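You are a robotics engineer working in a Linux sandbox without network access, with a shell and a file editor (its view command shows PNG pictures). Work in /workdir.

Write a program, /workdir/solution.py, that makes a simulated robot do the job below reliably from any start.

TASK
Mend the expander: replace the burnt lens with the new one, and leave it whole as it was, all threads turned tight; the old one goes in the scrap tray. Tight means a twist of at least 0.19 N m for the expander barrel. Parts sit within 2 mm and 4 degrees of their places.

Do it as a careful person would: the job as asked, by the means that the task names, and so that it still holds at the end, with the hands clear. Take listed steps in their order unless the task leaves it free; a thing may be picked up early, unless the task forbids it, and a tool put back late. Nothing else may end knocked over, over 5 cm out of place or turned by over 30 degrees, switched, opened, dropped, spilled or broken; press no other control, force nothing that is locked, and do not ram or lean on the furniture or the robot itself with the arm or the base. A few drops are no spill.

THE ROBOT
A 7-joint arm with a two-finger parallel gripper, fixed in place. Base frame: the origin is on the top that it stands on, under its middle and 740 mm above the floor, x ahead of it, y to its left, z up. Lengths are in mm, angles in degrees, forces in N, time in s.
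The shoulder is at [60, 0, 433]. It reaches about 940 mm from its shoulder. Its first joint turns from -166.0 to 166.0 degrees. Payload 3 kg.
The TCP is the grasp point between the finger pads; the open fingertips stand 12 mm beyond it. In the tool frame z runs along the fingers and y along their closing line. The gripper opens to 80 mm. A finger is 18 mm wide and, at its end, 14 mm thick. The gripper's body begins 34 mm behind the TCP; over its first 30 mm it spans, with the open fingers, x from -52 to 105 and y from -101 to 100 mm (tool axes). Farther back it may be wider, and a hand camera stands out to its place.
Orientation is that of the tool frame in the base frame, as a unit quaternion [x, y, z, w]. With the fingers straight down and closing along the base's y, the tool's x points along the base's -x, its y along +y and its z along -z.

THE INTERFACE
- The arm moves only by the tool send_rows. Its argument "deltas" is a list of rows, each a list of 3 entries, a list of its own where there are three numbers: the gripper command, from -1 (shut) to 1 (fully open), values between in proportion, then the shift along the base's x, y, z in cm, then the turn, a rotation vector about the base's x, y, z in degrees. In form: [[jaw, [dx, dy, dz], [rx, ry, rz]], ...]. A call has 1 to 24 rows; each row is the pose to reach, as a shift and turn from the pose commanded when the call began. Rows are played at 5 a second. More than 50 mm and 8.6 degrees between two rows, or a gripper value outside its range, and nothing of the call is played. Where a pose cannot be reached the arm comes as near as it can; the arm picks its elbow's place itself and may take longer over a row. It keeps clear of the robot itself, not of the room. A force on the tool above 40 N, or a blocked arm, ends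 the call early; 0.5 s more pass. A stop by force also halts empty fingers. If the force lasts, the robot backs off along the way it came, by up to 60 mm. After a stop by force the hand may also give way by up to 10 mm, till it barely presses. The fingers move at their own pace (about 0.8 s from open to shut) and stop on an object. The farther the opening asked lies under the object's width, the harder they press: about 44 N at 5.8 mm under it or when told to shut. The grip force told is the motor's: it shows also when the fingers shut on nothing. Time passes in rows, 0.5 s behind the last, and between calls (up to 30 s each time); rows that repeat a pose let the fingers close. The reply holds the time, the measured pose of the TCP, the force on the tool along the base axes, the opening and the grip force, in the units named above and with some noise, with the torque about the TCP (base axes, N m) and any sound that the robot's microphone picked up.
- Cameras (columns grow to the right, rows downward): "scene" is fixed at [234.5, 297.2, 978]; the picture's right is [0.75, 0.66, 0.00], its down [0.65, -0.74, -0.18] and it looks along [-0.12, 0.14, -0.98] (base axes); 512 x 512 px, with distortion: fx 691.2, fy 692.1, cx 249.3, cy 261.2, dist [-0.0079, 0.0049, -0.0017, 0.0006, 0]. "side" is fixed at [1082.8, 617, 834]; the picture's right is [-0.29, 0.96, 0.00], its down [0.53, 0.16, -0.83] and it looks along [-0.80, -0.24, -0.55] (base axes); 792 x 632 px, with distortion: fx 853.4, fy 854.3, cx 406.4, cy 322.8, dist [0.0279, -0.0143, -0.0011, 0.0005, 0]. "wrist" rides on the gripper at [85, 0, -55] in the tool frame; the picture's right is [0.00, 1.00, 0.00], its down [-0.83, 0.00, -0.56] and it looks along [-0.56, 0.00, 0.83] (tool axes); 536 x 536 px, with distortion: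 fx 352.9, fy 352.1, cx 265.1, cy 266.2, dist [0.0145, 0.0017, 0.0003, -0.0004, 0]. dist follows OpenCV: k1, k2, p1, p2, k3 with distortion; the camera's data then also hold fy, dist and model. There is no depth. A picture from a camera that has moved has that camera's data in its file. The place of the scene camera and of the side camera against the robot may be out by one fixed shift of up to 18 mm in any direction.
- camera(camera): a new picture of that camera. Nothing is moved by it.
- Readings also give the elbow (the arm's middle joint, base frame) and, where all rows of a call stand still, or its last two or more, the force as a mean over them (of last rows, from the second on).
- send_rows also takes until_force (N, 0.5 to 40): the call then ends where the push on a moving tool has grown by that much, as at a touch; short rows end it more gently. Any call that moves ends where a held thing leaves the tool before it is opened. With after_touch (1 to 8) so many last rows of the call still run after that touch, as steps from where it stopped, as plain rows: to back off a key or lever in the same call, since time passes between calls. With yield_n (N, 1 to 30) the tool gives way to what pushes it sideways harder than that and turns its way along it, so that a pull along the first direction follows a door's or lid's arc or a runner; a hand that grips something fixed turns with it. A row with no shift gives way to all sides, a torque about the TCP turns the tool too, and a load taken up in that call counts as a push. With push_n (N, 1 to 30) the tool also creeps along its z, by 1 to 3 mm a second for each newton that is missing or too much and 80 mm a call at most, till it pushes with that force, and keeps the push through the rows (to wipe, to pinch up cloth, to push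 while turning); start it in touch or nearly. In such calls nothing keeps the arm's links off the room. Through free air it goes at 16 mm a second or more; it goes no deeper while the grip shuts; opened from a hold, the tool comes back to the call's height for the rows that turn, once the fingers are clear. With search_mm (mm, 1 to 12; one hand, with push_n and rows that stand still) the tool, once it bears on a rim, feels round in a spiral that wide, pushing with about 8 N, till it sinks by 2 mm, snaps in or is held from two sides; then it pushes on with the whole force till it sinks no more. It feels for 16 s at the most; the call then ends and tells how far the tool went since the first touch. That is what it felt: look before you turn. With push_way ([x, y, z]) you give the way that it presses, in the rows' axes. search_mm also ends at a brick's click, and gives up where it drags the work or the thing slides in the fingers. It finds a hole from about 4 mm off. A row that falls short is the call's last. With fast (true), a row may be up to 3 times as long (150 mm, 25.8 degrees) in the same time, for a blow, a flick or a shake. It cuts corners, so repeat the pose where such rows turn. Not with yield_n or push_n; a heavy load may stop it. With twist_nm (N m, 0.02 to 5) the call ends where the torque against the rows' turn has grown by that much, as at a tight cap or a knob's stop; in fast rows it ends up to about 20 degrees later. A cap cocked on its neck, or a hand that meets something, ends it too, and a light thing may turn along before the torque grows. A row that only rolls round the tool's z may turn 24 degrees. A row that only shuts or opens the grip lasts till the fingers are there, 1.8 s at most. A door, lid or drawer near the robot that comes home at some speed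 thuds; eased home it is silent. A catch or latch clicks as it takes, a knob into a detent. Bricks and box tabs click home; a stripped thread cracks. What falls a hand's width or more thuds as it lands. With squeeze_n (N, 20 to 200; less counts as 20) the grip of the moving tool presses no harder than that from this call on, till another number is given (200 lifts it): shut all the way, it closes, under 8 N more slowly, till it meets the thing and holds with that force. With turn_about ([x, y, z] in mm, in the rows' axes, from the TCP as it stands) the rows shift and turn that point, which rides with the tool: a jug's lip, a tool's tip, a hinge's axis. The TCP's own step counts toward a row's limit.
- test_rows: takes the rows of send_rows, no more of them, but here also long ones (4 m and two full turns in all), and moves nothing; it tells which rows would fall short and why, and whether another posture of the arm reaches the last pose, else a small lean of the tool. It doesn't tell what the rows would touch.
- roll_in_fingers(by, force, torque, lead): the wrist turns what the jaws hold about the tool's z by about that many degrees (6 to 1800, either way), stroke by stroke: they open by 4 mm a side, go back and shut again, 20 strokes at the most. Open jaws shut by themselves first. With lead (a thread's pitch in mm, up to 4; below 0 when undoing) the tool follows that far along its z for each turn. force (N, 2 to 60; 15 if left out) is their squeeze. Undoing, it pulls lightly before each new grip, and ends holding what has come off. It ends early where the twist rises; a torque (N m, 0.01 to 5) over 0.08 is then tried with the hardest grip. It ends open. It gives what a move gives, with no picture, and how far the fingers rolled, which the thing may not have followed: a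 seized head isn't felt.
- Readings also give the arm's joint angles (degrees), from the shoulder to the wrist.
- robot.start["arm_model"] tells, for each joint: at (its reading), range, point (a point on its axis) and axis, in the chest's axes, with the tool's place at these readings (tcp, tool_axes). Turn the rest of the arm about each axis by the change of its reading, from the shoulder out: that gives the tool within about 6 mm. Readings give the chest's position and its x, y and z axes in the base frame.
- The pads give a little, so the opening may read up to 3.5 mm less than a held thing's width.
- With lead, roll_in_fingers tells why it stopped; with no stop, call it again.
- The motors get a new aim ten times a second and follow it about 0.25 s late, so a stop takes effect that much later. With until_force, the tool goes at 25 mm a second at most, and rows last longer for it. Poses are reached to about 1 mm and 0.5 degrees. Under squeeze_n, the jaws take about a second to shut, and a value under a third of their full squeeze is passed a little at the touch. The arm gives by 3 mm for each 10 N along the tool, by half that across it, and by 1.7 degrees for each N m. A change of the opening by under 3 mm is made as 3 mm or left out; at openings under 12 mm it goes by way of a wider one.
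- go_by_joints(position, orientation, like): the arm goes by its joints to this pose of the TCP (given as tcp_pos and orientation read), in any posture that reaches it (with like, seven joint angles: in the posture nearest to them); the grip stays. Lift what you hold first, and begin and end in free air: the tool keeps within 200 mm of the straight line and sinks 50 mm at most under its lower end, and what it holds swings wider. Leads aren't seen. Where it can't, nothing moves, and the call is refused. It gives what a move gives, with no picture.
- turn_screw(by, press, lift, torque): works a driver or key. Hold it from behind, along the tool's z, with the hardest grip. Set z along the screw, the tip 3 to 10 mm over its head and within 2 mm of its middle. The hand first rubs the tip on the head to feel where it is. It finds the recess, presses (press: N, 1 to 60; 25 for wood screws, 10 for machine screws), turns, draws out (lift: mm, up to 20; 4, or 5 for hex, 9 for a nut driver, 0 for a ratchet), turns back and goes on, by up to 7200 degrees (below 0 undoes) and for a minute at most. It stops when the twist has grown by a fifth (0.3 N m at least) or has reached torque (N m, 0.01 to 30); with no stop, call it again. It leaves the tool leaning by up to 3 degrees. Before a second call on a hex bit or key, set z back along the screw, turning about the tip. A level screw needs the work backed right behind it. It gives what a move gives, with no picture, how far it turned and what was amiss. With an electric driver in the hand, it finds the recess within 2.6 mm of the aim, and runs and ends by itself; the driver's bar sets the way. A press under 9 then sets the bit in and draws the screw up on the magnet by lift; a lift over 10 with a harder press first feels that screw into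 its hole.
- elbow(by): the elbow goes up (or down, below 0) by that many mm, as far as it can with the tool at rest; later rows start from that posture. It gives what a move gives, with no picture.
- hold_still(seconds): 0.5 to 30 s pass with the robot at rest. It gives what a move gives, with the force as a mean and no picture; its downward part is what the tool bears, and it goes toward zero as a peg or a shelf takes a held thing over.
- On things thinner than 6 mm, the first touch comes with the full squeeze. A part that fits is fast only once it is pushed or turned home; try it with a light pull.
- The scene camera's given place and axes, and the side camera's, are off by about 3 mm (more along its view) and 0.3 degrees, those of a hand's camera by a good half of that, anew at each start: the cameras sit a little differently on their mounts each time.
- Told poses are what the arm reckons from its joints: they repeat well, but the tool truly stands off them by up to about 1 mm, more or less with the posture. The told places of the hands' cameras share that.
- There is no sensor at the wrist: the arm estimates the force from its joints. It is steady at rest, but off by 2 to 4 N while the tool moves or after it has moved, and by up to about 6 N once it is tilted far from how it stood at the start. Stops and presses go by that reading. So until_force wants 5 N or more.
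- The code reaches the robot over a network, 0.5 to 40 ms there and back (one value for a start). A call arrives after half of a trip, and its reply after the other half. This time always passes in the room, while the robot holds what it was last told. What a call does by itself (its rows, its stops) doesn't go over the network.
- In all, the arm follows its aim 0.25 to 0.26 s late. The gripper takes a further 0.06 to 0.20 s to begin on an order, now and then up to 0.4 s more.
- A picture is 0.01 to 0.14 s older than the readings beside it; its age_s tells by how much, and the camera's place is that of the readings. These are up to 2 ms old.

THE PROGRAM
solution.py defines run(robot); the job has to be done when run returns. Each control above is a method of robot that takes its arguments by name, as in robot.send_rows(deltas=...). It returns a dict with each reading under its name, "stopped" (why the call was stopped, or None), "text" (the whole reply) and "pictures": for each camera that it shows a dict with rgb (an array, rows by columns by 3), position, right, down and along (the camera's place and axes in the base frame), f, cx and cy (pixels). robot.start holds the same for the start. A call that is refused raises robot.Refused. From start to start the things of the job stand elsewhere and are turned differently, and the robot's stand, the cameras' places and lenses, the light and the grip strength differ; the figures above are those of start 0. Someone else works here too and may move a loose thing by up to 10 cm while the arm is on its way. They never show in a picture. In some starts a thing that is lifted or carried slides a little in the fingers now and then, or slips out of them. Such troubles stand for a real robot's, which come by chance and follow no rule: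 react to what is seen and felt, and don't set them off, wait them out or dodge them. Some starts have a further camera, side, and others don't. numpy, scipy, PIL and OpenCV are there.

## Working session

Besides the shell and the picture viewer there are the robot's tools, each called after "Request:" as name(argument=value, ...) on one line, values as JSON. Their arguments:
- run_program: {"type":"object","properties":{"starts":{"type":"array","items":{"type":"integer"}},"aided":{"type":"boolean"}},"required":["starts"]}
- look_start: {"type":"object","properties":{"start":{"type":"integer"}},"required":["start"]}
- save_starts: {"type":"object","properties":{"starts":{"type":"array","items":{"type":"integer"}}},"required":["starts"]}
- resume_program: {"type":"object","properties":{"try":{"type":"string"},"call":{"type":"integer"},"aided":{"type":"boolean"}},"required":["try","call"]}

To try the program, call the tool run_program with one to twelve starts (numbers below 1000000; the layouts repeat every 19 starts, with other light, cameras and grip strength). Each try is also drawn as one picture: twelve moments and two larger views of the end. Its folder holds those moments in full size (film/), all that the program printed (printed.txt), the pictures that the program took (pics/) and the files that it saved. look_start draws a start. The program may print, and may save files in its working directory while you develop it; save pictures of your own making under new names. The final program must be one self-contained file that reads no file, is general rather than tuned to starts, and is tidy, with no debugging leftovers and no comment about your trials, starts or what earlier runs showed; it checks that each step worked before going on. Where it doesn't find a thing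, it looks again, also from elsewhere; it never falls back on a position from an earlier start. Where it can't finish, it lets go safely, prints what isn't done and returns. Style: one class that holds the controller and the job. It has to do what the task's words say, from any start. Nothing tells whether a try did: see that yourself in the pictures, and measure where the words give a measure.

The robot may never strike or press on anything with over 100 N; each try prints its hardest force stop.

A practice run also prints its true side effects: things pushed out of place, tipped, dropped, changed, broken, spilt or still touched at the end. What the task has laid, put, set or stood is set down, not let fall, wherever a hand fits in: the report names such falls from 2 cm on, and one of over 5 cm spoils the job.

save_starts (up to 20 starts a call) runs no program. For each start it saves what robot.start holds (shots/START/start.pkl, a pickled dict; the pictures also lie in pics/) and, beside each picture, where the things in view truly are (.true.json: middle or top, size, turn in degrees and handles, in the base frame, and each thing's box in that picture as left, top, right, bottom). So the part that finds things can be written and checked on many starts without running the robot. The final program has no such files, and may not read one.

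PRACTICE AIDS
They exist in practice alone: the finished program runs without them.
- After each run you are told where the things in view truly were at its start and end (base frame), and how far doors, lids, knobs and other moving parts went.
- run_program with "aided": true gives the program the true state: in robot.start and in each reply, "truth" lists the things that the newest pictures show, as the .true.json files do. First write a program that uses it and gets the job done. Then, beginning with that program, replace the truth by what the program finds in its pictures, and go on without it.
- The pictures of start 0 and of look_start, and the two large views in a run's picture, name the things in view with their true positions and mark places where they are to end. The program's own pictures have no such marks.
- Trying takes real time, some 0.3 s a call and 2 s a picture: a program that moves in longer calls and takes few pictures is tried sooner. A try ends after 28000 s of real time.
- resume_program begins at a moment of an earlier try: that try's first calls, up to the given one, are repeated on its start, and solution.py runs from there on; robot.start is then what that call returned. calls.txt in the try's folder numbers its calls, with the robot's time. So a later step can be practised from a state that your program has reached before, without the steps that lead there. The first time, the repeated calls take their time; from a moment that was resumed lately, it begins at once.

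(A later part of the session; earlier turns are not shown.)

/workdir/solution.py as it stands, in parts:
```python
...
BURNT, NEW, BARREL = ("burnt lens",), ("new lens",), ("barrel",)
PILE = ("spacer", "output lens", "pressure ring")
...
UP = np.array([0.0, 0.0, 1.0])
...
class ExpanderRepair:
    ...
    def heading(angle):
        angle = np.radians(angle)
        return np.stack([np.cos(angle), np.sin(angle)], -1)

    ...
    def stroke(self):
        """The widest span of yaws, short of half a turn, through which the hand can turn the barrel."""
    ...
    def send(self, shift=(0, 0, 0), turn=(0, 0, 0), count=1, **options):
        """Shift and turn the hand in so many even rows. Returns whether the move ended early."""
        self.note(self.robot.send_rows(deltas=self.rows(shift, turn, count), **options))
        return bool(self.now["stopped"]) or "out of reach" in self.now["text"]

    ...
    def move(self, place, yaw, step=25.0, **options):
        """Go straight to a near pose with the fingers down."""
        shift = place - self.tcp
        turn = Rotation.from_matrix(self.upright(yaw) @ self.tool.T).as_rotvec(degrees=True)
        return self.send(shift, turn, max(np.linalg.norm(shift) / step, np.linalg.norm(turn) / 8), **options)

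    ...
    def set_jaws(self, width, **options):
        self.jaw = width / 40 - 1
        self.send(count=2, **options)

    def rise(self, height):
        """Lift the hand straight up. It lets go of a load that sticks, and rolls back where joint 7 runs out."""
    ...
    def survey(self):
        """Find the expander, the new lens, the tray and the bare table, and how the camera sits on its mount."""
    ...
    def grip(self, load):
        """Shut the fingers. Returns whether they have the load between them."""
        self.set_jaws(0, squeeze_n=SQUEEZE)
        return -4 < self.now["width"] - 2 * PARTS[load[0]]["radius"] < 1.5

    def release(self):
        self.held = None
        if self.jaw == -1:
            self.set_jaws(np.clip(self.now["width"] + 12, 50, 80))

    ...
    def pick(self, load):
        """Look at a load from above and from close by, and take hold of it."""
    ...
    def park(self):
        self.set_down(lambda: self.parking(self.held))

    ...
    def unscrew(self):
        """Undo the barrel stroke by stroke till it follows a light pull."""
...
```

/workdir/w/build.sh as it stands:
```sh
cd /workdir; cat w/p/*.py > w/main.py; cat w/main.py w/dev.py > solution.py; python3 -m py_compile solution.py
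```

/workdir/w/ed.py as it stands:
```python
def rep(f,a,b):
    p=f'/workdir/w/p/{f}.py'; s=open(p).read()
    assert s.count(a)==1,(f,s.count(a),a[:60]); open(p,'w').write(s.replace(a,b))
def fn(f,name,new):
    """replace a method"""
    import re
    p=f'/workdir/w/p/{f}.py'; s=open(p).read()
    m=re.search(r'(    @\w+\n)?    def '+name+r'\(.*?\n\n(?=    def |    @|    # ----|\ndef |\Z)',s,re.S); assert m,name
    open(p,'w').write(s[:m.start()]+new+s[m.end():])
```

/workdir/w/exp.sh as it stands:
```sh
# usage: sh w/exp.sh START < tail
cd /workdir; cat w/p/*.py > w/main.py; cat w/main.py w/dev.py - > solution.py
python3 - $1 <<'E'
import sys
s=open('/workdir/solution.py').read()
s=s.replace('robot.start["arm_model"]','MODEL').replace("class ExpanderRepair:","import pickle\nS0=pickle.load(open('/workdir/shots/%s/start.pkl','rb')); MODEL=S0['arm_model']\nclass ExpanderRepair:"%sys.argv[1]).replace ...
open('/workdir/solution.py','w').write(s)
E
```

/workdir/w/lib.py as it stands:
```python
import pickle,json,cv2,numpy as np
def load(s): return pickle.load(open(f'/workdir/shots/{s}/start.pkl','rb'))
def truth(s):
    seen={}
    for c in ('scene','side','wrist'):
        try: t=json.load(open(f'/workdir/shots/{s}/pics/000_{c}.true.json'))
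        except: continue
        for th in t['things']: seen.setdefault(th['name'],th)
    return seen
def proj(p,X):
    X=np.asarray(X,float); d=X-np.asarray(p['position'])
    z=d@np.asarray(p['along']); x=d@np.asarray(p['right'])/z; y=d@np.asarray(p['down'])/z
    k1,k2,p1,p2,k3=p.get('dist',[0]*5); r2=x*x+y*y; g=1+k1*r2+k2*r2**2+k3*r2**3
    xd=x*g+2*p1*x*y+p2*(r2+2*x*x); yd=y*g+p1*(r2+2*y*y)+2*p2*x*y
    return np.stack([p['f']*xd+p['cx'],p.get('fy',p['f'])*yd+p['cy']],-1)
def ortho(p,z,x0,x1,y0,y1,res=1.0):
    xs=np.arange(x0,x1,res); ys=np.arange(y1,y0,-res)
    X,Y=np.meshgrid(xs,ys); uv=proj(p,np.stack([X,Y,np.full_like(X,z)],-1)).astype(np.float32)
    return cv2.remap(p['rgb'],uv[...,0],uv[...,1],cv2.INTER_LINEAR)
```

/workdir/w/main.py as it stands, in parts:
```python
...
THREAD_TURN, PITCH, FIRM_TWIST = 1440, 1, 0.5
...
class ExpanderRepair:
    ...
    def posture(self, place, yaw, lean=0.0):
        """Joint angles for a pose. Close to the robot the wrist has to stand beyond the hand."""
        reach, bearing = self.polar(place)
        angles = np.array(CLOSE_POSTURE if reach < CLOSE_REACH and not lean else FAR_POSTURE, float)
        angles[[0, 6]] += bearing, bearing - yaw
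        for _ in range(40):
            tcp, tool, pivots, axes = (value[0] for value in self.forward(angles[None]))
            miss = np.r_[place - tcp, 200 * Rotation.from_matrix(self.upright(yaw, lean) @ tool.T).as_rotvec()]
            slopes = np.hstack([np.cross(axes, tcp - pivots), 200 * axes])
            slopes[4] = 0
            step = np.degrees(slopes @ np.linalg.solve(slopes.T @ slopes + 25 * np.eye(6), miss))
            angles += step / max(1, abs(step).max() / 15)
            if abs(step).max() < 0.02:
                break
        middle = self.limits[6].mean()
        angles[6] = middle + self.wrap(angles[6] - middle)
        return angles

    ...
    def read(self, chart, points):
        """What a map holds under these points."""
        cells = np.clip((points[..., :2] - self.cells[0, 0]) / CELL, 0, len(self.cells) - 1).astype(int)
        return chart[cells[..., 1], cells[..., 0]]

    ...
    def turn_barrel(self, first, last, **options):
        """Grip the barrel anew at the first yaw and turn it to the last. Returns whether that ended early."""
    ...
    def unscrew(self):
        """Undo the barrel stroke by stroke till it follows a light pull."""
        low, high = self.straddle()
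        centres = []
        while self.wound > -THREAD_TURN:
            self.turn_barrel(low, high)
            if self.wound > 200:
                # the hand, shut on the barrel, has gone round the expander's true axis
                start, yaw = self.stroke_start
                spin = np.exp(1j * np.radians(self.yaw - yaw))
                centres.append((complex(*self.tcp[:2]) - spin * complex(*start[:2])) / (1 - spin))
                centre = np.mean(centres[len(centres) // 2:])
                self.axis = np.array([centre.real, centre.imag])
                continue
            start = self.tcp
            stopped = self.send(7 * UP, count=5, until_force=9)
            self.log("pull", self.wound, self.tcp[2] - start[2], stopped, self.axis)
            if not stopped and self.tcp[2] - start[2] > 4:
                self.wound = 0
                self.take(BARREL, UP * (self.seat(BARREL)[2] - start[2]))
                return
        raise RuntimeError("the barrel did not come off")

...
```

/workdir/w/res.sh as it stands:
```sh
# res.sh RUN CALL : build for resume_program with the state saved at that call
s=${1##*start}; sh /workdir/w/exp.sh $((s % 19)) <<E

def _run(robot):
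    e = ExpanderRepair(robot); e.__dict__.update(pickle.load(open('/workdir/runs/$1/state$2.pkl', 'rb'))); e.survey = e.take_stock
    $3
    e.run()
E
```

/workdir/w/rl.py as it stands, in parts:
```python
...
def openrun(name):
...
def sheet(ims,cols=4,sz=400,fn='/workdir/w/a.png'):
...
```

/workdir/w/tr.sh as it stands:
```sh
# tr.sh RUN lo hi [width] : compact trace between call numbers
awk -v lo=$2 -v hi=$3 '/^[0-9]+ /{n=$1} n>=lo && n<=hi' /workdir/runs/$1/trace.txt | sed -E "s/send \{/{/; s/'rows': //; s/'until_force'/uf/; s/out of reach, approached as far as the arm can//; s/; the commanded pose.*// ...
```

```bash
cd /workdir/w; cat > e.py <<'E'
from ed import *
rep('7job','''        while self.wound > -THREAD_TURN:
            self.turn_barrel(low, high)
''','''        for _ in range(40):
            if self.wound <= 0:
                # at the very start of its thread the barrel comes free only after it has gone in a little
                self.wound = 0
                self.turn_barrel(low + 25, low)
            self.turn_barrel(low, high)
''')
E
python3 e.py; cd ..; sh w/tr.sh 031_start2 170 245 200; cat w/rl.py
```

```text
170 {uf: 8,(11,0.35,[0.4,-0.1,-50.2])} R359 t267.4 p[279.9,47.3,80.9] yaw 12.3 tilt 0.1 F[0.2,-0.8,0.8] w52.8 0.0 q[-5,27,3,154,-143,2,-51]  
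171 {uf: 8,(3,0.35,[-0.2,-0.4,-4.9])} R360 t268.5 p[280.0,46.6,76.2] yaw 11.8 tilt 0.1 F[-0.2,-0.9,1.7] w52.8 0.1 q[-6,28,4,154,-143,3,-51]  
172 {'squeeze_n': 40,(2,-1.0,[0.0,0.0,0.0])} R362 t269.8 p[280.0,46.6,76.2] yaw 11.8 tilt 0.1 F[-0.1,-0.8,1.8] w40.9 40.5 q[-6,28,4,154,-143,3,-51]  
173 {(4,-1.0,[0.0,0.0,62.0])} R367 t271.7 p[279.9,46.9,138.3] yaw 11.7 tilt 0.2 F[-0.2,-0.7,-2.2] w40.5 39.7 q[20,15,-22,159,-136,-8,-56]  
174 go_by_joints REFUSED it found no way there; nothing moved
175 go_b {} R369 t273.3 p[369.0,112.3,133.1] yaw 13.3 tilt 8.8 F[-2.3,-0.8,-0.8] w40.5 40.2 q[23,17,-15,154,-102,-1,-83]  
176 go_b {} R371 t274.8 p[433.8,165.9,136.4] yaw 14.1 tilt 12.2 F[-2.5,-0.3,-3.2] w40.5 40.7 q[25,19,-9,149,-69,4,-108]  
177 go_b {} R374 t277.2 p[476.1,236.5,137.7] yaw 11.8 tilt 0.2 F[0.3,-0.1,-1.0] w40.5 40.2 q[29,23,0,139,0,16,-161]  
178 test_rows {(8,-1.0,[0.3,-0.4,-114.7])} every row is in reach
179 camera [('output lens',[281.0,44.0,87.0],20),('pressure ring',[476.0,236.0,122.0],0)]
  # hold spacer None [ -0.26   0.   -26.2 ]
  # hold output lens None [-0.26  0.   -2.2 ]
  # hold pressure ring 33.5 [-0.26  0.   10.8 ]
  # MISHAP the spacer has slipped out of the fingers
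180 camera []
181 go_b {} R384 t281.4 p[476.3,236.0,135.2] yaw -30.1 tilt 0.2 F[-1.9,0.9,-2.3] w40.5 40.9 q[29,24,0,139,0,16,-120]  
182 test_rows {(8,-1.0,[0.0,-0.1,-119.5])} every row is in reach
183 camera [('pressure ring',[476.0,237.0,119.0],0)]
  # hold pressure ring 0.5 [ -0.26   0.   -22.7 ]
184 {uf: 8,(21,-1.0,[0.0,-0.1,-101.5])} R392 t287.0 p[476.2,236.3,33.6] yaw -30.6 tilt 0.2 F[-0.1,1.2,-0.6] w40.5 39.8 q[28,41,0,133,-1,5,-118]  
185 {uf: 6,(13,-1.0,[0.1,-0.4,-14.4])} R394 t289.8 p[476.6,235.9,23.4] yaw -30.6 tilt 0.3 F[-0.9,-0.3,1.9] w40.5 39.6 q[29,43,0,131,-1,4,-118] stopped in row 11: FORCE
  # lowered pressure ring [476.1  236.08   0.  ] 0.7
186 {(2,np.float64(0.31),[0.0,0.0,0.0])} R396 t290.9 p[476.6,235.9,23.3] yaw -30.6 tilt 0.3 F[-0.7,0.0,1.6] w52.4 0.1 q[29,43,0,131,-1,4,-118]  
187 {(6,np.float64(0.31),[0.0,0.0,111.7])} R397 t292.6 p[475.8,234.9,135.3] yaw -30.6 tilt 0.3 F[-0.9,-0.2,-1.2] w52.4 0.2 q[28,24,1,139,-3,16,-117]  
188 camera [('pressure ring',[476.0,237.0,8.0],0)]
189 {(1,np.float64(0.31),[0.0,0.0,5.7])} R400 t294.5 p[476.7,235.6,141.1] yaw -30.6 tilt 0.3 F[-1.0,-0.4,-1.9] w52.4 0.1 q[27,23,1,139,-3,17,-117]  
190 go_b {} R402 t297.0 p[436.4,167.2,140.1] yaw -8.7 tilt 13.3 F[-1.4,0.4,-1.1] w52.4 0.1 q[23,19,-7,148,-76,4,-79]  
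191 go_b {} R403 t299.4 p[279.4,46.1,140.8] yaw 13.0 tilt 0.2 F[-1.1,0.5,-2.2] w52.4 0.0 q[19,15,-19,157,-144,-9,-46]  
192 {(2,np.float64(0.31),[0.3,0.8,45.2])} R404 t300.3 p[279.5,47.2,186.1] yaw 13.0 tilt 0.3 F[0.2,0.0,-0.2] w52.4 0.1 q[48,8,-43,157,-159,-17,-27]  
193 camera []
194 {(11,np.float64(0.31),[0.2,-0.3,-45.1],[0.0,0.3,-85.0])} R408 t304.1 p[279.7,47.3,141.0] yaw -72.2 tilt 0.1 F[-0.6,2.0,0.7] w52.4 0.0 q[27,14,-34,165,-112,-8,-1]  
195 camera []
196 {(11,np.float64(0.31),[-0.0,-0.4,0.0],[0.0,-0.1,85.2])} R412 t307.7 p[280.5,47.6,141.4] yaw 13.3 tilt 0.3 F[1.0,0.2,-1.6] w52.4 0.1 q[21,15,-20,157,-147,-9,-43]  
197 camera []
198 {(11,np.float64(0.31),[-0.8,-0.7,-0.4],[0.2,0.3,84.7])} R417 t311.4 p[279.8,46.2,140.9] yaw 98.1 tilt 0.1 F[0.1,-0.2,-0.5] w52.4 0.2 q[17,16,-12,155,-159,-9,-112]  
199 camera []
  # stock ('new lens','spacer','output lens') {('barrel',): array([ 368.65,-112.73,   0.  ]),('burnt lens',): array([494.89, 92.26,  4.  ]),('pressure ring',): array([477.22,235.5 ,  0.  ])}
  # seated output lens [-0.01 -4.34] 0.75
  # seated output lens [0.68 0.07] 0.54
  # seated output lens [-1.08 -4.21] 0.57
  # seated output lens [ 1.36 -6.6 ] 0.58
200 {(2,0.35,[0.0,0.0,0.0])} R421 t313.4 p[279.6,46.3,140.8] yaw 97.9 tilt 0.3 F[0.0,-0.2,-0.7] w52.4 0.1 q[17,16,-12,155,-159,-9,-112]  
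201 go_b {} R422 t315.8 p[280.0,47.0,134.9] yaw 11.7 tilt 0.1 F[-0.8,-1.8,0.9] w52.4 0.1 q[16,16,-14,156,-147,-8,-42]  
202 test_rows {(5,0.35,[-0.3,-0.1,-61.9])} every row is in reach
203 {uf: 8,(12,0.35,[-0.3,-0.1,-58.9])} R424 t318.8 p[279.3,47.0,76.5] yaw 12.4 tilt 0.1 F[-0.1,1.0,0.3] w52.4 0.1 q[-6,28,4,154,-143,3,-51]  
204 {'squeeze_n': 40,(2,-1.0,[0.0,0.0,0.0])} R427 t320.1 p[279.2,46.9,76.3] yaw 12.4 tilt 0.1 F[0.4,1.2,0.4] w40.9 40.3 q[-6,28,4,154,-143,3,-51]  
205 {(2,np.float64(0.32),[0.0,0.0,0.0])} R428 t321.2 p[279.1,46.9,76.2] yaw 12.4 tilt 0.1 F[0.2,1.2,0.3] w52.8 0.1 q[-6,28,4,154,-143,3,-51]  
206 {(3,np.float64(0.32),[0.0,0.0,58.8])} R429 t322.4 p[279.8,46.9,135.2] yaw 12.3 tilt 0.0 F[0.3,-0.6,-0.7] w52.8 0.0 q[17,16,-19,159,-135,-7,-57]  
207 go_b {} R431 t324.8 p[279.5,47.1,134.8] yaw 102.0 tilt 0.2 F[-0.9,-0.8,-0.7] w52.8 0.1 q[14,17,-11,155,-153,-8,-124]  
208 test_rows {(5,np.float64(0.32),[0.2,-0.2,-61.8])} every row is in reach
209 {uf: 8,(12,np.float64(0.32),[0.2,-0.2,-58.8])} R433 t327.8 p[280.0,46.5,75.8] yaw 102.0 tilt 0.2 F[-1.0,-0.1,-0.2] w52.8 0.1 q[-4,28,3,153,-145,2,-138]  
210 {'squeeze_n': 40,(2,-1.0,[0.0,0.0,0.0])} R436 t329.1 p[279.9,46.5,75.9] yaw 102.0 tilt 0.2 F[-1.0,-0.1,-0.2] w40.9 40.5 q[-4,28,3,153,-145,2,-138]  
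211 {(2,np.float64(0.32),[0.0,0.0,0.0])} R438 t330.3 p[279.9,46.5,75.8] yaw 102.0 tilt 0.2 F[-0.9,-0.1,-0.4] w52.8 0.1 q[-4,28,3,153,-145,2,-138]  
  # MISHAP the parts in the expander lay askew
212 {(3,np.float64(0.32),[0.0,0.0,59.2])} R439 t331.4 p[279.3,46.9,135.7] yaw 101.9 tilt 0.1 F[0.6,-0.9,-2.2] w52.8 0.1 q[17,16,-18,158,-140,-8,-141]  
213 camera [('output lens',[282.0,43.0,87.0],20)]
214 {(1,np.float64(0.32),[0.0,0.0,5.3])} R442 t333.2 p[279.8,46.9,140.6] yaw 102.0 tilt 0.2 F[-0.3,-0.8,-3.0] w52.8 0.0 q[21,15,-22,158,-141,-9,-140]  
215 go_b {} R444 t336.3 p[279.7,47.2,140.9] yaw 12.9 tilt 0.2 F[0.4,-0.3,-1.4] w52.8 0.0 q[20,15,-19,157,-143,-9,-47]  
216 {(2,np.float64(0.32),[-0.0,-0.3,45.1])} R445 t337.3 p[279.2,45.9,185.9] yaw 13.2 tilt 0.3 F[0.3,0.6,-3.1] w52.8 0.1 q[48,9,-43,157,-158,-17,-28]  
217 camera []
218 {(11,np.float64(0.32),[0.5,1.0,-44.9],[-0.2,-0.1,-85.2])} R449 t341.1 p[280.0,47.4,141.2] yaw -72.2 tilt 0.5 F[-1.0,-0.2,-0.8] w52.8 0.2 q[33,14,-39,165,-112,-9,0]  
219 camera []
220 {(11,np.float64(0.32),[-0.3,-0.5,-0.2],[0.5,-0.1,85.2])} R453 t344.9 p[280.3,47.2,141.5] yaw 13.2 tilt 0.4 F[-1.8,-0.2,-1.3] w52.8 0.0 q[20,16,-19,157,-146,-9,-44]  
221 camera []
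222 {(11,np.float64(0.32),[-0.6,-0.3,-0.5],[0.2,-0.3,84.8])} R458 t348.8 p[279.7,46.8,140.4] yaw 98.4 tilt 0.1 F[-2.0,0.9,-1.7] w52.8 0.1 q[19,16,-17,156,-149,-9,-126]  
223 camera []
  # stock ('new lens','spacer','output lens') {('barrel',): array([ 368.65,-112.73,   0.  ]),('burnt lens',): array([494.89, 92.26,  4.  ]),('pressure ring',): array([477.22,235.5 ,  0.  ])}
  # seated output lens [ 0.8  -4.31] 0.79
  # seated output lens [ 1.48 -1.06] 0.54
  # seated output lens [-0.45 -4.36] 0.6
  # seated output lens [ 1.84 -7.2 ] 0.6
224 {(2,0.35,[0.0,0.0,0.0])} R462 t350.8 p[279.6,46.9,140.7] yaw 98.0 tilt 0.2 F[-2.2,0.8,-1.6] w52.8 0.1 q[18,15,-17,156,-148,-9,-126]  
225 go_b {} R463 t352.8 p[279.6,46.6,134.6] yaw 156.1 tilt 0.2 F[-0.5,0.5,0.2] w52.8 0.1 q[15,17,-11,155,-156,-8,-175]  
226 test_rows {(5,0.35,[0.1,0.3,-61.6])} every row is in reach
227 {uf: 8,(12,0.35,[0.1,0.3,-58.6])} R465 t355.8 p[280.1,47.4,76.3] yaw 156.0 tilt 0.2 F[-1.2,-0.6,0.7] w52.8 0.2 q[0,29,1,152,-152,1,-182]  
228 {'squeeze_n': 40,(2,-1.0,[0.0,0.0,0.0])} R467 t357.1 p[279.9,46.9,76.4] yaw 155.9 tilt 0.4 F[-1.0,-0.1,-0.6] w41.2 40.2 q[0,29,2,152,-153,2,-181]  
229 {(2,np.float64(0.33),[0.0,0.0,0.0])} R469 t358.4 p[279.9,46.9,76.3] yaw 155.9 tilt 0.3 F[-1.1,-0.3,-0.8] w53.4 0.1 q[0,29,2,152,-153,2,-181]  
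230 {(3,np.float64(0.33),[0.0,0.0,58.7])} R470 t359.6 p[279.3,47.7,135.5] yaw 155.9 tilt 0.3 F[0.6,-1.5,-0.5] w53.4 0.0 q[14,16,-12,156,-151,-7,-182]  
231 go_b {} R474 t366.4 p[279.5,47.3,136.0] yaw -113.8 tilt 0.2 F[-0.3,1.5,-0.9] w53.4 0.1 q[15,16,-16,157,-143,-7,78]  
232 test_rows {(5,np.float64(0.33),[0.2,-0.4,-63.0])} every row is in reach
233 {uf: 8,(13,np.float64(0.33),[0.2,-0.4,-60.0])} R477 t369.5 p[280.3,46.1,75.2] yaw -113.9 tilt 0.0 F[-1.2,1.0,0.4] w53.4 0.1 q[-6,29,3,153,-144,3,75]  
234 {'squeeze_n': 40,(2,-1.0,[0.0,0.0,0.0])} R479 t370.9 p[280.3,46.1,75.4] yaw -113.9 tilt 0.1 F[-1.4,0.9,0.4] w41.4 39.8 q[-6,29,4,153,-144,3,76]  
235 {(2,np.float64(0.34),[0.0,0.0,0.0])} R480 t372.0 p[280.4,46.2,75.3] yaw -113.9 tilt 0.5 F[-1.1,0.6,-0.8] w53.4 0.0 q[-4,29,2,153,-143,2,75]  
  # MISHAP the parts in the expander lay askew
236 {(3,np.float64(0.34),[0.0,0.0,59.7])} R481 t373.4 p[280.1,46.4,135.0] yaw -114.0 tilt 0.4 F[0.0,0.0,-3.2] w53.4 0.0 q[18,16,-20,158,-136,-8,69]  
237 camera [('spacer tube',[281.0,47.0,65.0],0),('output lens',[283.0,43.0,87.0],20)]
238 {(1,np.float64(0.34),[0.0,0.0,6.0])} R485 t375.5 p[279.6,47.0,140.5] yaw -114.0 tilt 0.4 F[0.0,0.8,-2.8] w53.4 0.1 q[23,15,-24,158,-137,-9,70]  
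239 go_b {} R487 t378.9 p[279.7,46.9,141.2] yaw 13.2 tilt 0.2 F[-0.4,-1.2,-1.2] w53.4 0.1 q[19,15,-17,156,-150,-9,-40]  
240 {(2,np.float64(0.34),[-0.0,-0.0,44.8])} R488 t379.9 p[279.8,46.5,185.5] yaw 12.9 tilt 0.2 F[-2.0,1.0,-1.0] w53.4 0.1 q[49,9,-45,157,-157,-17,-29]  
241 camera []
242 {(11,np.float64(0.34),[-0.1,0.4,-44.5],[-0.2,-0.0,-84.8])} R492 t384.0 p[279.3,46.8,141.5] yaw -72.2 tilt 0.3 F[-1.2,1.8,-2.9] w53.4 0.0 q[25,13,-33,166,-109,-7,-4]  
243 camera []
244 {(11,np.float64(0.34),[0.4,0.1,-0.5],[-0.2,0.2,85.2])} R497 t387.8 p[280.7,47.7,141.0] yaw 13.3 tilt 0.0 F[-0.1,0.6,0.7] w53.4 0.1 q[21,15,-20,157,-145,-9,-46]  
245 camera []
"""replay helpers: pictures of a run with their camera data"""
import pickle,glob,cv2,numpy as np,sys,os
sys.path.insert(0,'/workdir/w')
from lib import load
exec(open('/workdir/w/main.py').read())
np.set_printoptions(precision=2,suppress=True,linewidth=200)
class R: pass
def openrun(name):
    L=pickle.load(open(f'/workdir/runs/{name}/log.pkl','rb')); fs=sorted(glob.glob(f'/workdir/runs/{name}/pics/*_wrist.png'))
    fs=[f for f in fs if not os.path.basename(f).startswith('000')]
    assert len(fs)==len(L['pics']),(len(fs),len(L['pics']))
    P={}; T={}
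    for f,(n,rep,pics,last) in zip(fs,L['pics']):
        for t in rep.get('truth',[]) or []: T[t['name']]=t
        P[n]=dict(pics['wrist'],rgb=cv2.imread(f)[...,::-1].copy(),last=last,truth=dict(T),shown={t['name'] for t in rep.get('truth',[]) or []})
    r=R(); r.start=load(int(name.split('start')[1])%19); e=ExpanderRepair(r); e.log=lambda *a:None
    ks=sorted(P)[:3]; e.table_colour=np.median([P[k]['rgb'][40:330,140:400] for k in ks],(0,1,2)).astype(np.float32)
    for l in open(f'/workdir/runs/{name}/trace.txt'):
        if 'calibrated' in l: e.mount=np.array(l.split('[')[-1].split(']')[0].split(),float)[-3:]
    return e,P
def sheet(ims,cols=4,sz=400,fn='/workdir/w/a.png'):
    out=[]
    for lab,im in ims:
        if im.dtype!=np.uint8: im=(np.clip(im,0,1)*255).astype(np.uint8)
        if im.ndim==2: im=np.dstack([im]*3)
        im=cv2.resize(np.ascontiguousarray(im[...,::-1]),(sz,sz),interpolation=cv2.INTER_AREA); cv2.putText(im,str(lab),(5,18),0,0.55,(0,255,0),2); out.append(im)
    while len(out)%cols: out.append(np.zeros_like(out[0]))
    cv2.imwrite(fn,np.vstack([np.hstack(out[i:i+cols]) for i in range(0,len(out),cols)]))
```

```bash
cd /workdir; cat > /tmp/v.py <<'E'
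exec(open('/workdir/w/rl.py').read())
ims=[]
e,P=openrun('031_start2')
for n in (195,197,199,213): ims.append((f'2:{n}',P[n]['rgb'][150:450,120:420]))
e,P=openrun('031_start44')
print([(n,[(k,P[n]['truth'][k]['centre'],P[n]['truth'][k]['tilt']) for k in ('spacer tube','output lens','pressure ring')]) for n in P if n>185][:2])
for n in [n for n in P if n>185][:4]: ims.append((f'44:{n}',P[n]['rgb']))
sheet(ims)
E
python3 /tmp/v.py
```

```text
[(187, [('spacer tube', [-26.0, -442.0, 15.0], 0), ('output lens', [-25.0, -442.0, 39.0], 47), ('pressure ring', [-33.0, -442.0, 47.0], 47)]), (189, [('spacer tube', [-26.0, -442.0, 15.0], 0), ('output lens', [-25.0, -442.0, 39.0], 47), ('pressure ring', [-33.0, -442.0, 47.0], 47)])]
```

View /workdir/w/a.png

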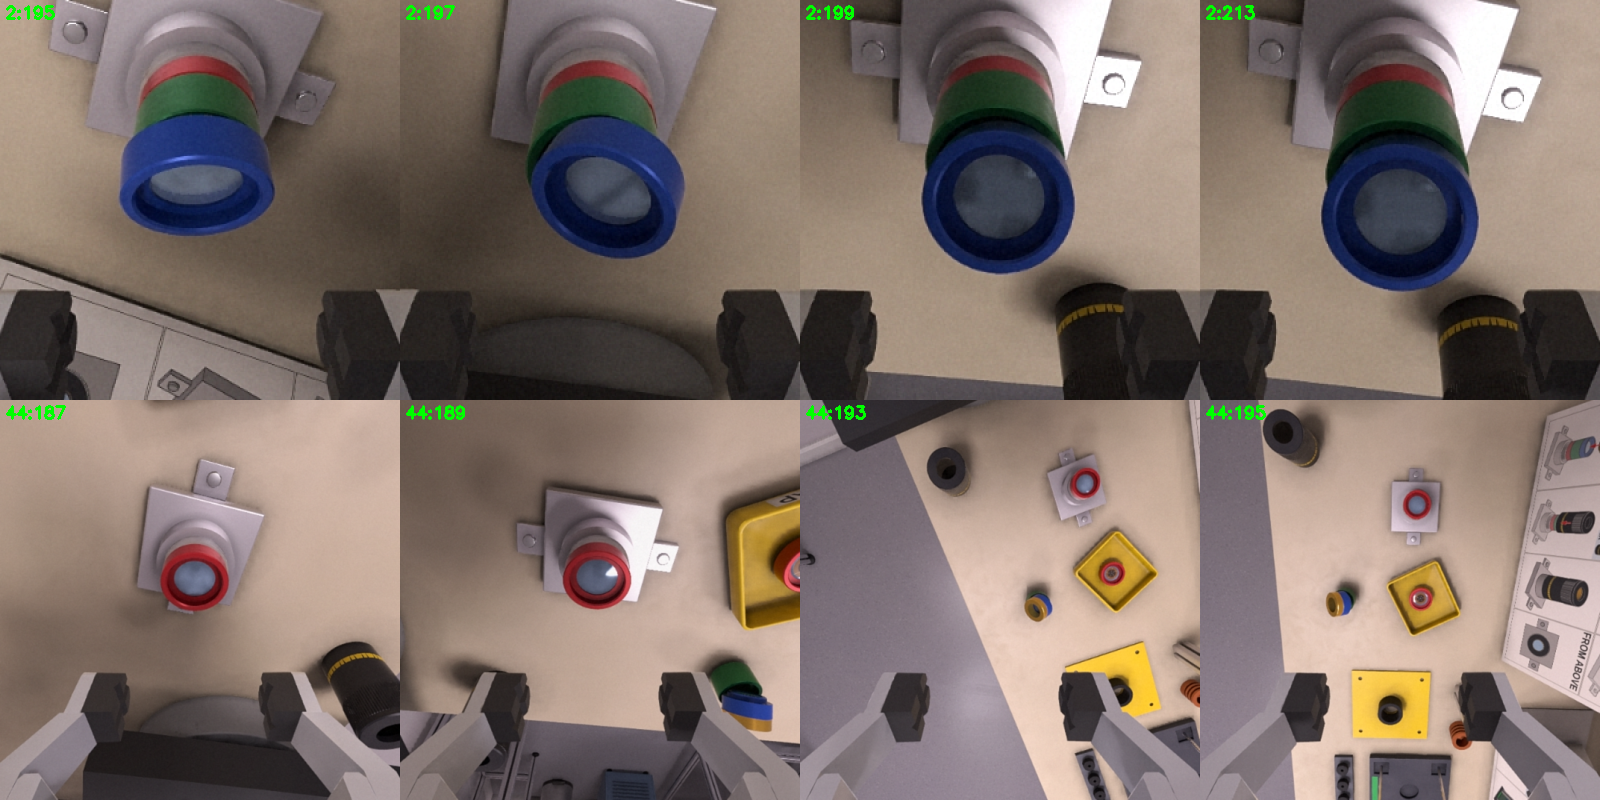

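```bash
cd /workdir; ls runs/031_start2/*.pkl runs/031_start44/*.pkl; for r in 031_start2:211 031_start44:184; do d=${r%:*}; n=${r#*:}; echo $d $n $(awk -v n=$n '/^[0-9]+ test_rows/ && $1<=n {c++} END{print n-c}' runs/$d/trace.txt); done; sh w/tr.sh 031_start44 178 186 150; grep -n "330.3 s" runs/031_start2/calls.txt
sh w/res.sh 031_start2 211 "
    def tr(tag):
        print(tag, round(e.yaw), e.now['width'], [(t['name'], t['centre'], t['tilt']) for t in e.robot.camera(camera='wrist').get('truth', []) if t['name'] in ('output lens', 'spacer tube')])
    def mend():
        e.rise(135); tr('s'); e.set_jaws(60)
        for yaw in (12, 102, 57):
            e.move(np.r_[e.axis, 135], yaw); e.move(np.r_[e.axis, 87], yaw, step=5, until_force=8); e.grip(NEW); tr('grip'); e.set_jaws(60); e.rise(135); tr('after')
    e.mend = mend"
```

```text
runs/031_start2/log.pkl
runs/031_start2/state179.pkl
runs/031_start2/state211.pkl
runs/031_start2/state235.pkl
runs/031_start2/state259.pkl
runs/031_start2/state283.pkl
runs/031_start2/state307.pkl
runs/031_start2/state331.pkl
runs/031_start2/state355.pkl
runs/031_start2/state379.pkl
runs/031_start2/state403.pkl
runs/031_start2/state427.pkl
runs/031_start2/state451.pkl
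runs/031_start44/log.pkl
runs/031_start44/state175.pkl
runs/031_start44/state70.pkl
031_start2 211 196
031_start44 184 176
178 camera [('spacer tube',[-26.0,-442.0,15.0],0),('output lens',[-25.0,-442.0,39.0],47),('pressure ring',[-33.0,-442.0,47.0],47),('knurled nut',[-38.
179 {(1,np.float64(0.25),[0.0,0.0,5.7])} R379 t287.8 p[-15.6,-432.9,141.2] yaw -103.2 tilt 0.2 F[0.0,-0.9,-1.3] w50.5 0.1 q[-101,19,1,147,-1,13,-175] 
180 go_b {} R380 t290.2 p[37.0,-428.2,145.3] yaw -98.0 tilt 13.7 F[-2.0,-1.4,0.8] w50.5 0.1 q[-90,20,-13,146,-74,-2,-109]  
181 go_b {} R382 t292.6 p[97.9,-280.0,141.5] yaw -76.5 tilt 0.2 F[-0.8,-0.9,0.4] w50.5 0.1 q[-65,21,-25,146,-144,-16,-47]  
182 {(2,np.float64(0.25),[-0.5,-0.1,44.5])} R383 t293.8 p[96.9,-279.9,185.1] yaw -76.4 tilt 0.3 F[-1.1,0.9,1.0] w50.5 0.0 q[-51,16,-38,147,-153,-22,-3
183 camera []
184 {(11,np.float64(0.25),[0.5,-0.2,-44.1],[0.2,-0.2,-85.0])} R387 t297.3 p[97.1,-280.9,141.6] yaw -161.2 tilt 0.4 F[0.4,-1.4,1.0] w50.5 0.0 q[-47,26,
185 camera []
186 {(11,np.float64(0.25),[0.3,0.8,-0.6],[-0.3,-0.2,84.9])} R390 t300.8 p[97.4,-280.1,140.7] yaw -76.2 tilt 0.2 F[-0.3,0.6,0.9] w50.5 0.1 q[-64,21,-27
208:208 330.3 s send_rows
```

Request:
resume_program(try="031_start2", call=208, aided=true)

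```text
start 2: the program ran to its end; ended at 361 s after 24 calls; force stops 0; side effects: none; picture: runs/035_start2/film.png
truly, at the start (base frame, mm): new lens middle [262.0, -25.0, 9.0], turned 94.0 degrees; output lens middle [280.0, 47.0, 83.0], turned 0.0 degrees; pressure ring middle [280.0, 47.0, 95.0], turned 0.0 degrees; expander barrel middle [280.0, 47.0, 69.0], turned 0.0 degrees; exp scrap top [495.0, 92.0, 4.0], turned -2.0 degrees; scrap tray middle [495.0, 92.0, 13.0], turned -2.0 degrees; slotted post middle [635.0, 157.0, 55.0], turned -2.0 degrees; guard roof middle [670.0, 12.0, 16.0], turned 0.0 degrees; beam dump middle [725.0, 157.0, 18.0], turned 0.0 degrees
truly, at the end (base frame, mm): new lens middle [280.0, 47.0, 46.0], turned 94.0 degrees; spacer tube middle [280.0, 47.0, 65.0], turned 2.0 degrees; output lens middle [281.0, 47.0, 83.0], turned 0.0 degrees; pressure ring middle [281.0, 47.0, 95.0], turned 1.0 degrees; expander barrel middle [368.0, -112.0, 39.0], turned -28.0 degrees; burnt lens middle [497.0, 90.0, 13.0], turned -57.0 degrees; exp scrap top [495.0, 92.0, 4.0], turned -2.0 degrees; scrap tray middle [495.0, 92.0, 13.0], turned -2.0 degrees; expander leaflet middle [165.0, 328.0, 133.0], turned -12.0 degrees; slotted post middle [635.0, 157.0, 55.0], turned -2.0 degrees; guard roof middle [670.0, 12.0, 16.0], turned 0.0 degrees
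s 102 52.8 [('spacer tube', [280.0, 47.0, 65.0], 0), ('output lens', [280.0, 47.0, 83.0], 0)]
grip 12 41.0 [('spacer tube', [280.0, 47.0, 65.0], 0), ('output lens', [280.0, 47.0, 83.0], 0)]
after 12 60.0 [('spacer tube', [280.0, 47.0, 65.0], 0), ('output lens', [280.0, 47.0, 83.0], 0)]
grip 102 41.0 [('spacer tube', [281.0, 47.0, 65.0], 0), ('output lens', [281.0, 47.0, 83.0], 0)]
after 102 60.0 [('spacer tube', [281.0, 47.0, 65.0], 0), ('output lens', [281.0, 47.0, 83.0], 0)]
grip 57 41.0 [('spacer tube', [280.0, 47.0, 65.0], 0), ('output lens', [281.0, 47.0, 83.0], 0)]
after 57 60.0 [('spacer tube', [280.0, 47.0, 65.0], 0), ('output lens', [281.0, 47.0, 83.0], 0)]
Not done: the expander is not whole; the barrel has not been tightened.
```

```bash
cd /workdir; cat > w/drop.py <<'E'

NM = {'spacer': 'spacer tube', 'output lens': 'output lens', 'pressure ring': 'pressure ring', 'burnt lens': 'burnt lens'}
def _run(robot):
    e = ExpanderRepair(robot); rng = np.random.default_rng(int(robot.start['tcp_pos'][0] * 10) % 1000 + int(robot.start['pictures']['wrist']['rgb'].sum() % 1000))
    def st():
        robot.camera(camera='wrist'); T = robot.truth
        return [(np.round(np.array(T[NM[p]]['centre']) - np.r_[A, 0]).astype(int).tolist(), T[NM[p]]['tilt']) for p in PILE]
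    def ok(s): return all(t < 3 and abs(c[2] - z) < 1.5 for (c, t), z in zip(s, (65, 83, 95)))
    def short(s): return ' '.join('%d,%d,%d/%d' % (*c, t) for c, t in s)
    e.survey(); e.unscrew(); e.park(); A = np.round(e.axis)
    for k in range(10):
        load = PILE[rng.choice([0, 0, 1, 1, 2]):]
        e.pick(load); e.held = None; h = rng.uniform(8, 45); d = rng.uniform(1.5, 4.5)
        e.send(h * UP, count=3); e.send(np.r_[d * e.heading(rng.uniform(0, 360)), 0], np.r_[rng.uniform(0, 6) * e.heading(rng.uniform(0, 360)), 0], count=2); e.release(); e.stacked += load
        e.set_jaws(66); e.rise(150); s = st(); line = 'drop %d h%d d%.1f: %s' % (len(load), h, d, '' if ok(s) else short(s))
        if any(np.hypot(*c[:2]) > 25 for c, t in s): print(line, 'OFF'); return
        y0 = sum(e.stroke()) / 2
        for yaw in (y0 - 45, y0 + 45, y0, y0 + 80):
            if ok(s): break
            e.move(np.r_[e.axis, 150], yaw)
            for z in (63, 87, 100):
                if e.move(np.r_[e.axis, z], yaw, step=5, until_force=8): line += ' STOP'
                else: e.grip(NEW); line += ' w%.0f' % e.now['width']; e.set_jaws(66)
            e.rise(150); s = st(); line += ' | y%d ' % yaw + ('ok' if ok(s) else short(s))
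            if any(np.hypot(*c[:2]) > 25 for c, t in s): print(line, 'OFF'); return
        print(line)
        if not ok(s): return
E
sh w/build.sh; cat w/drop.py >> solution.py
```

```text
(no output)
```

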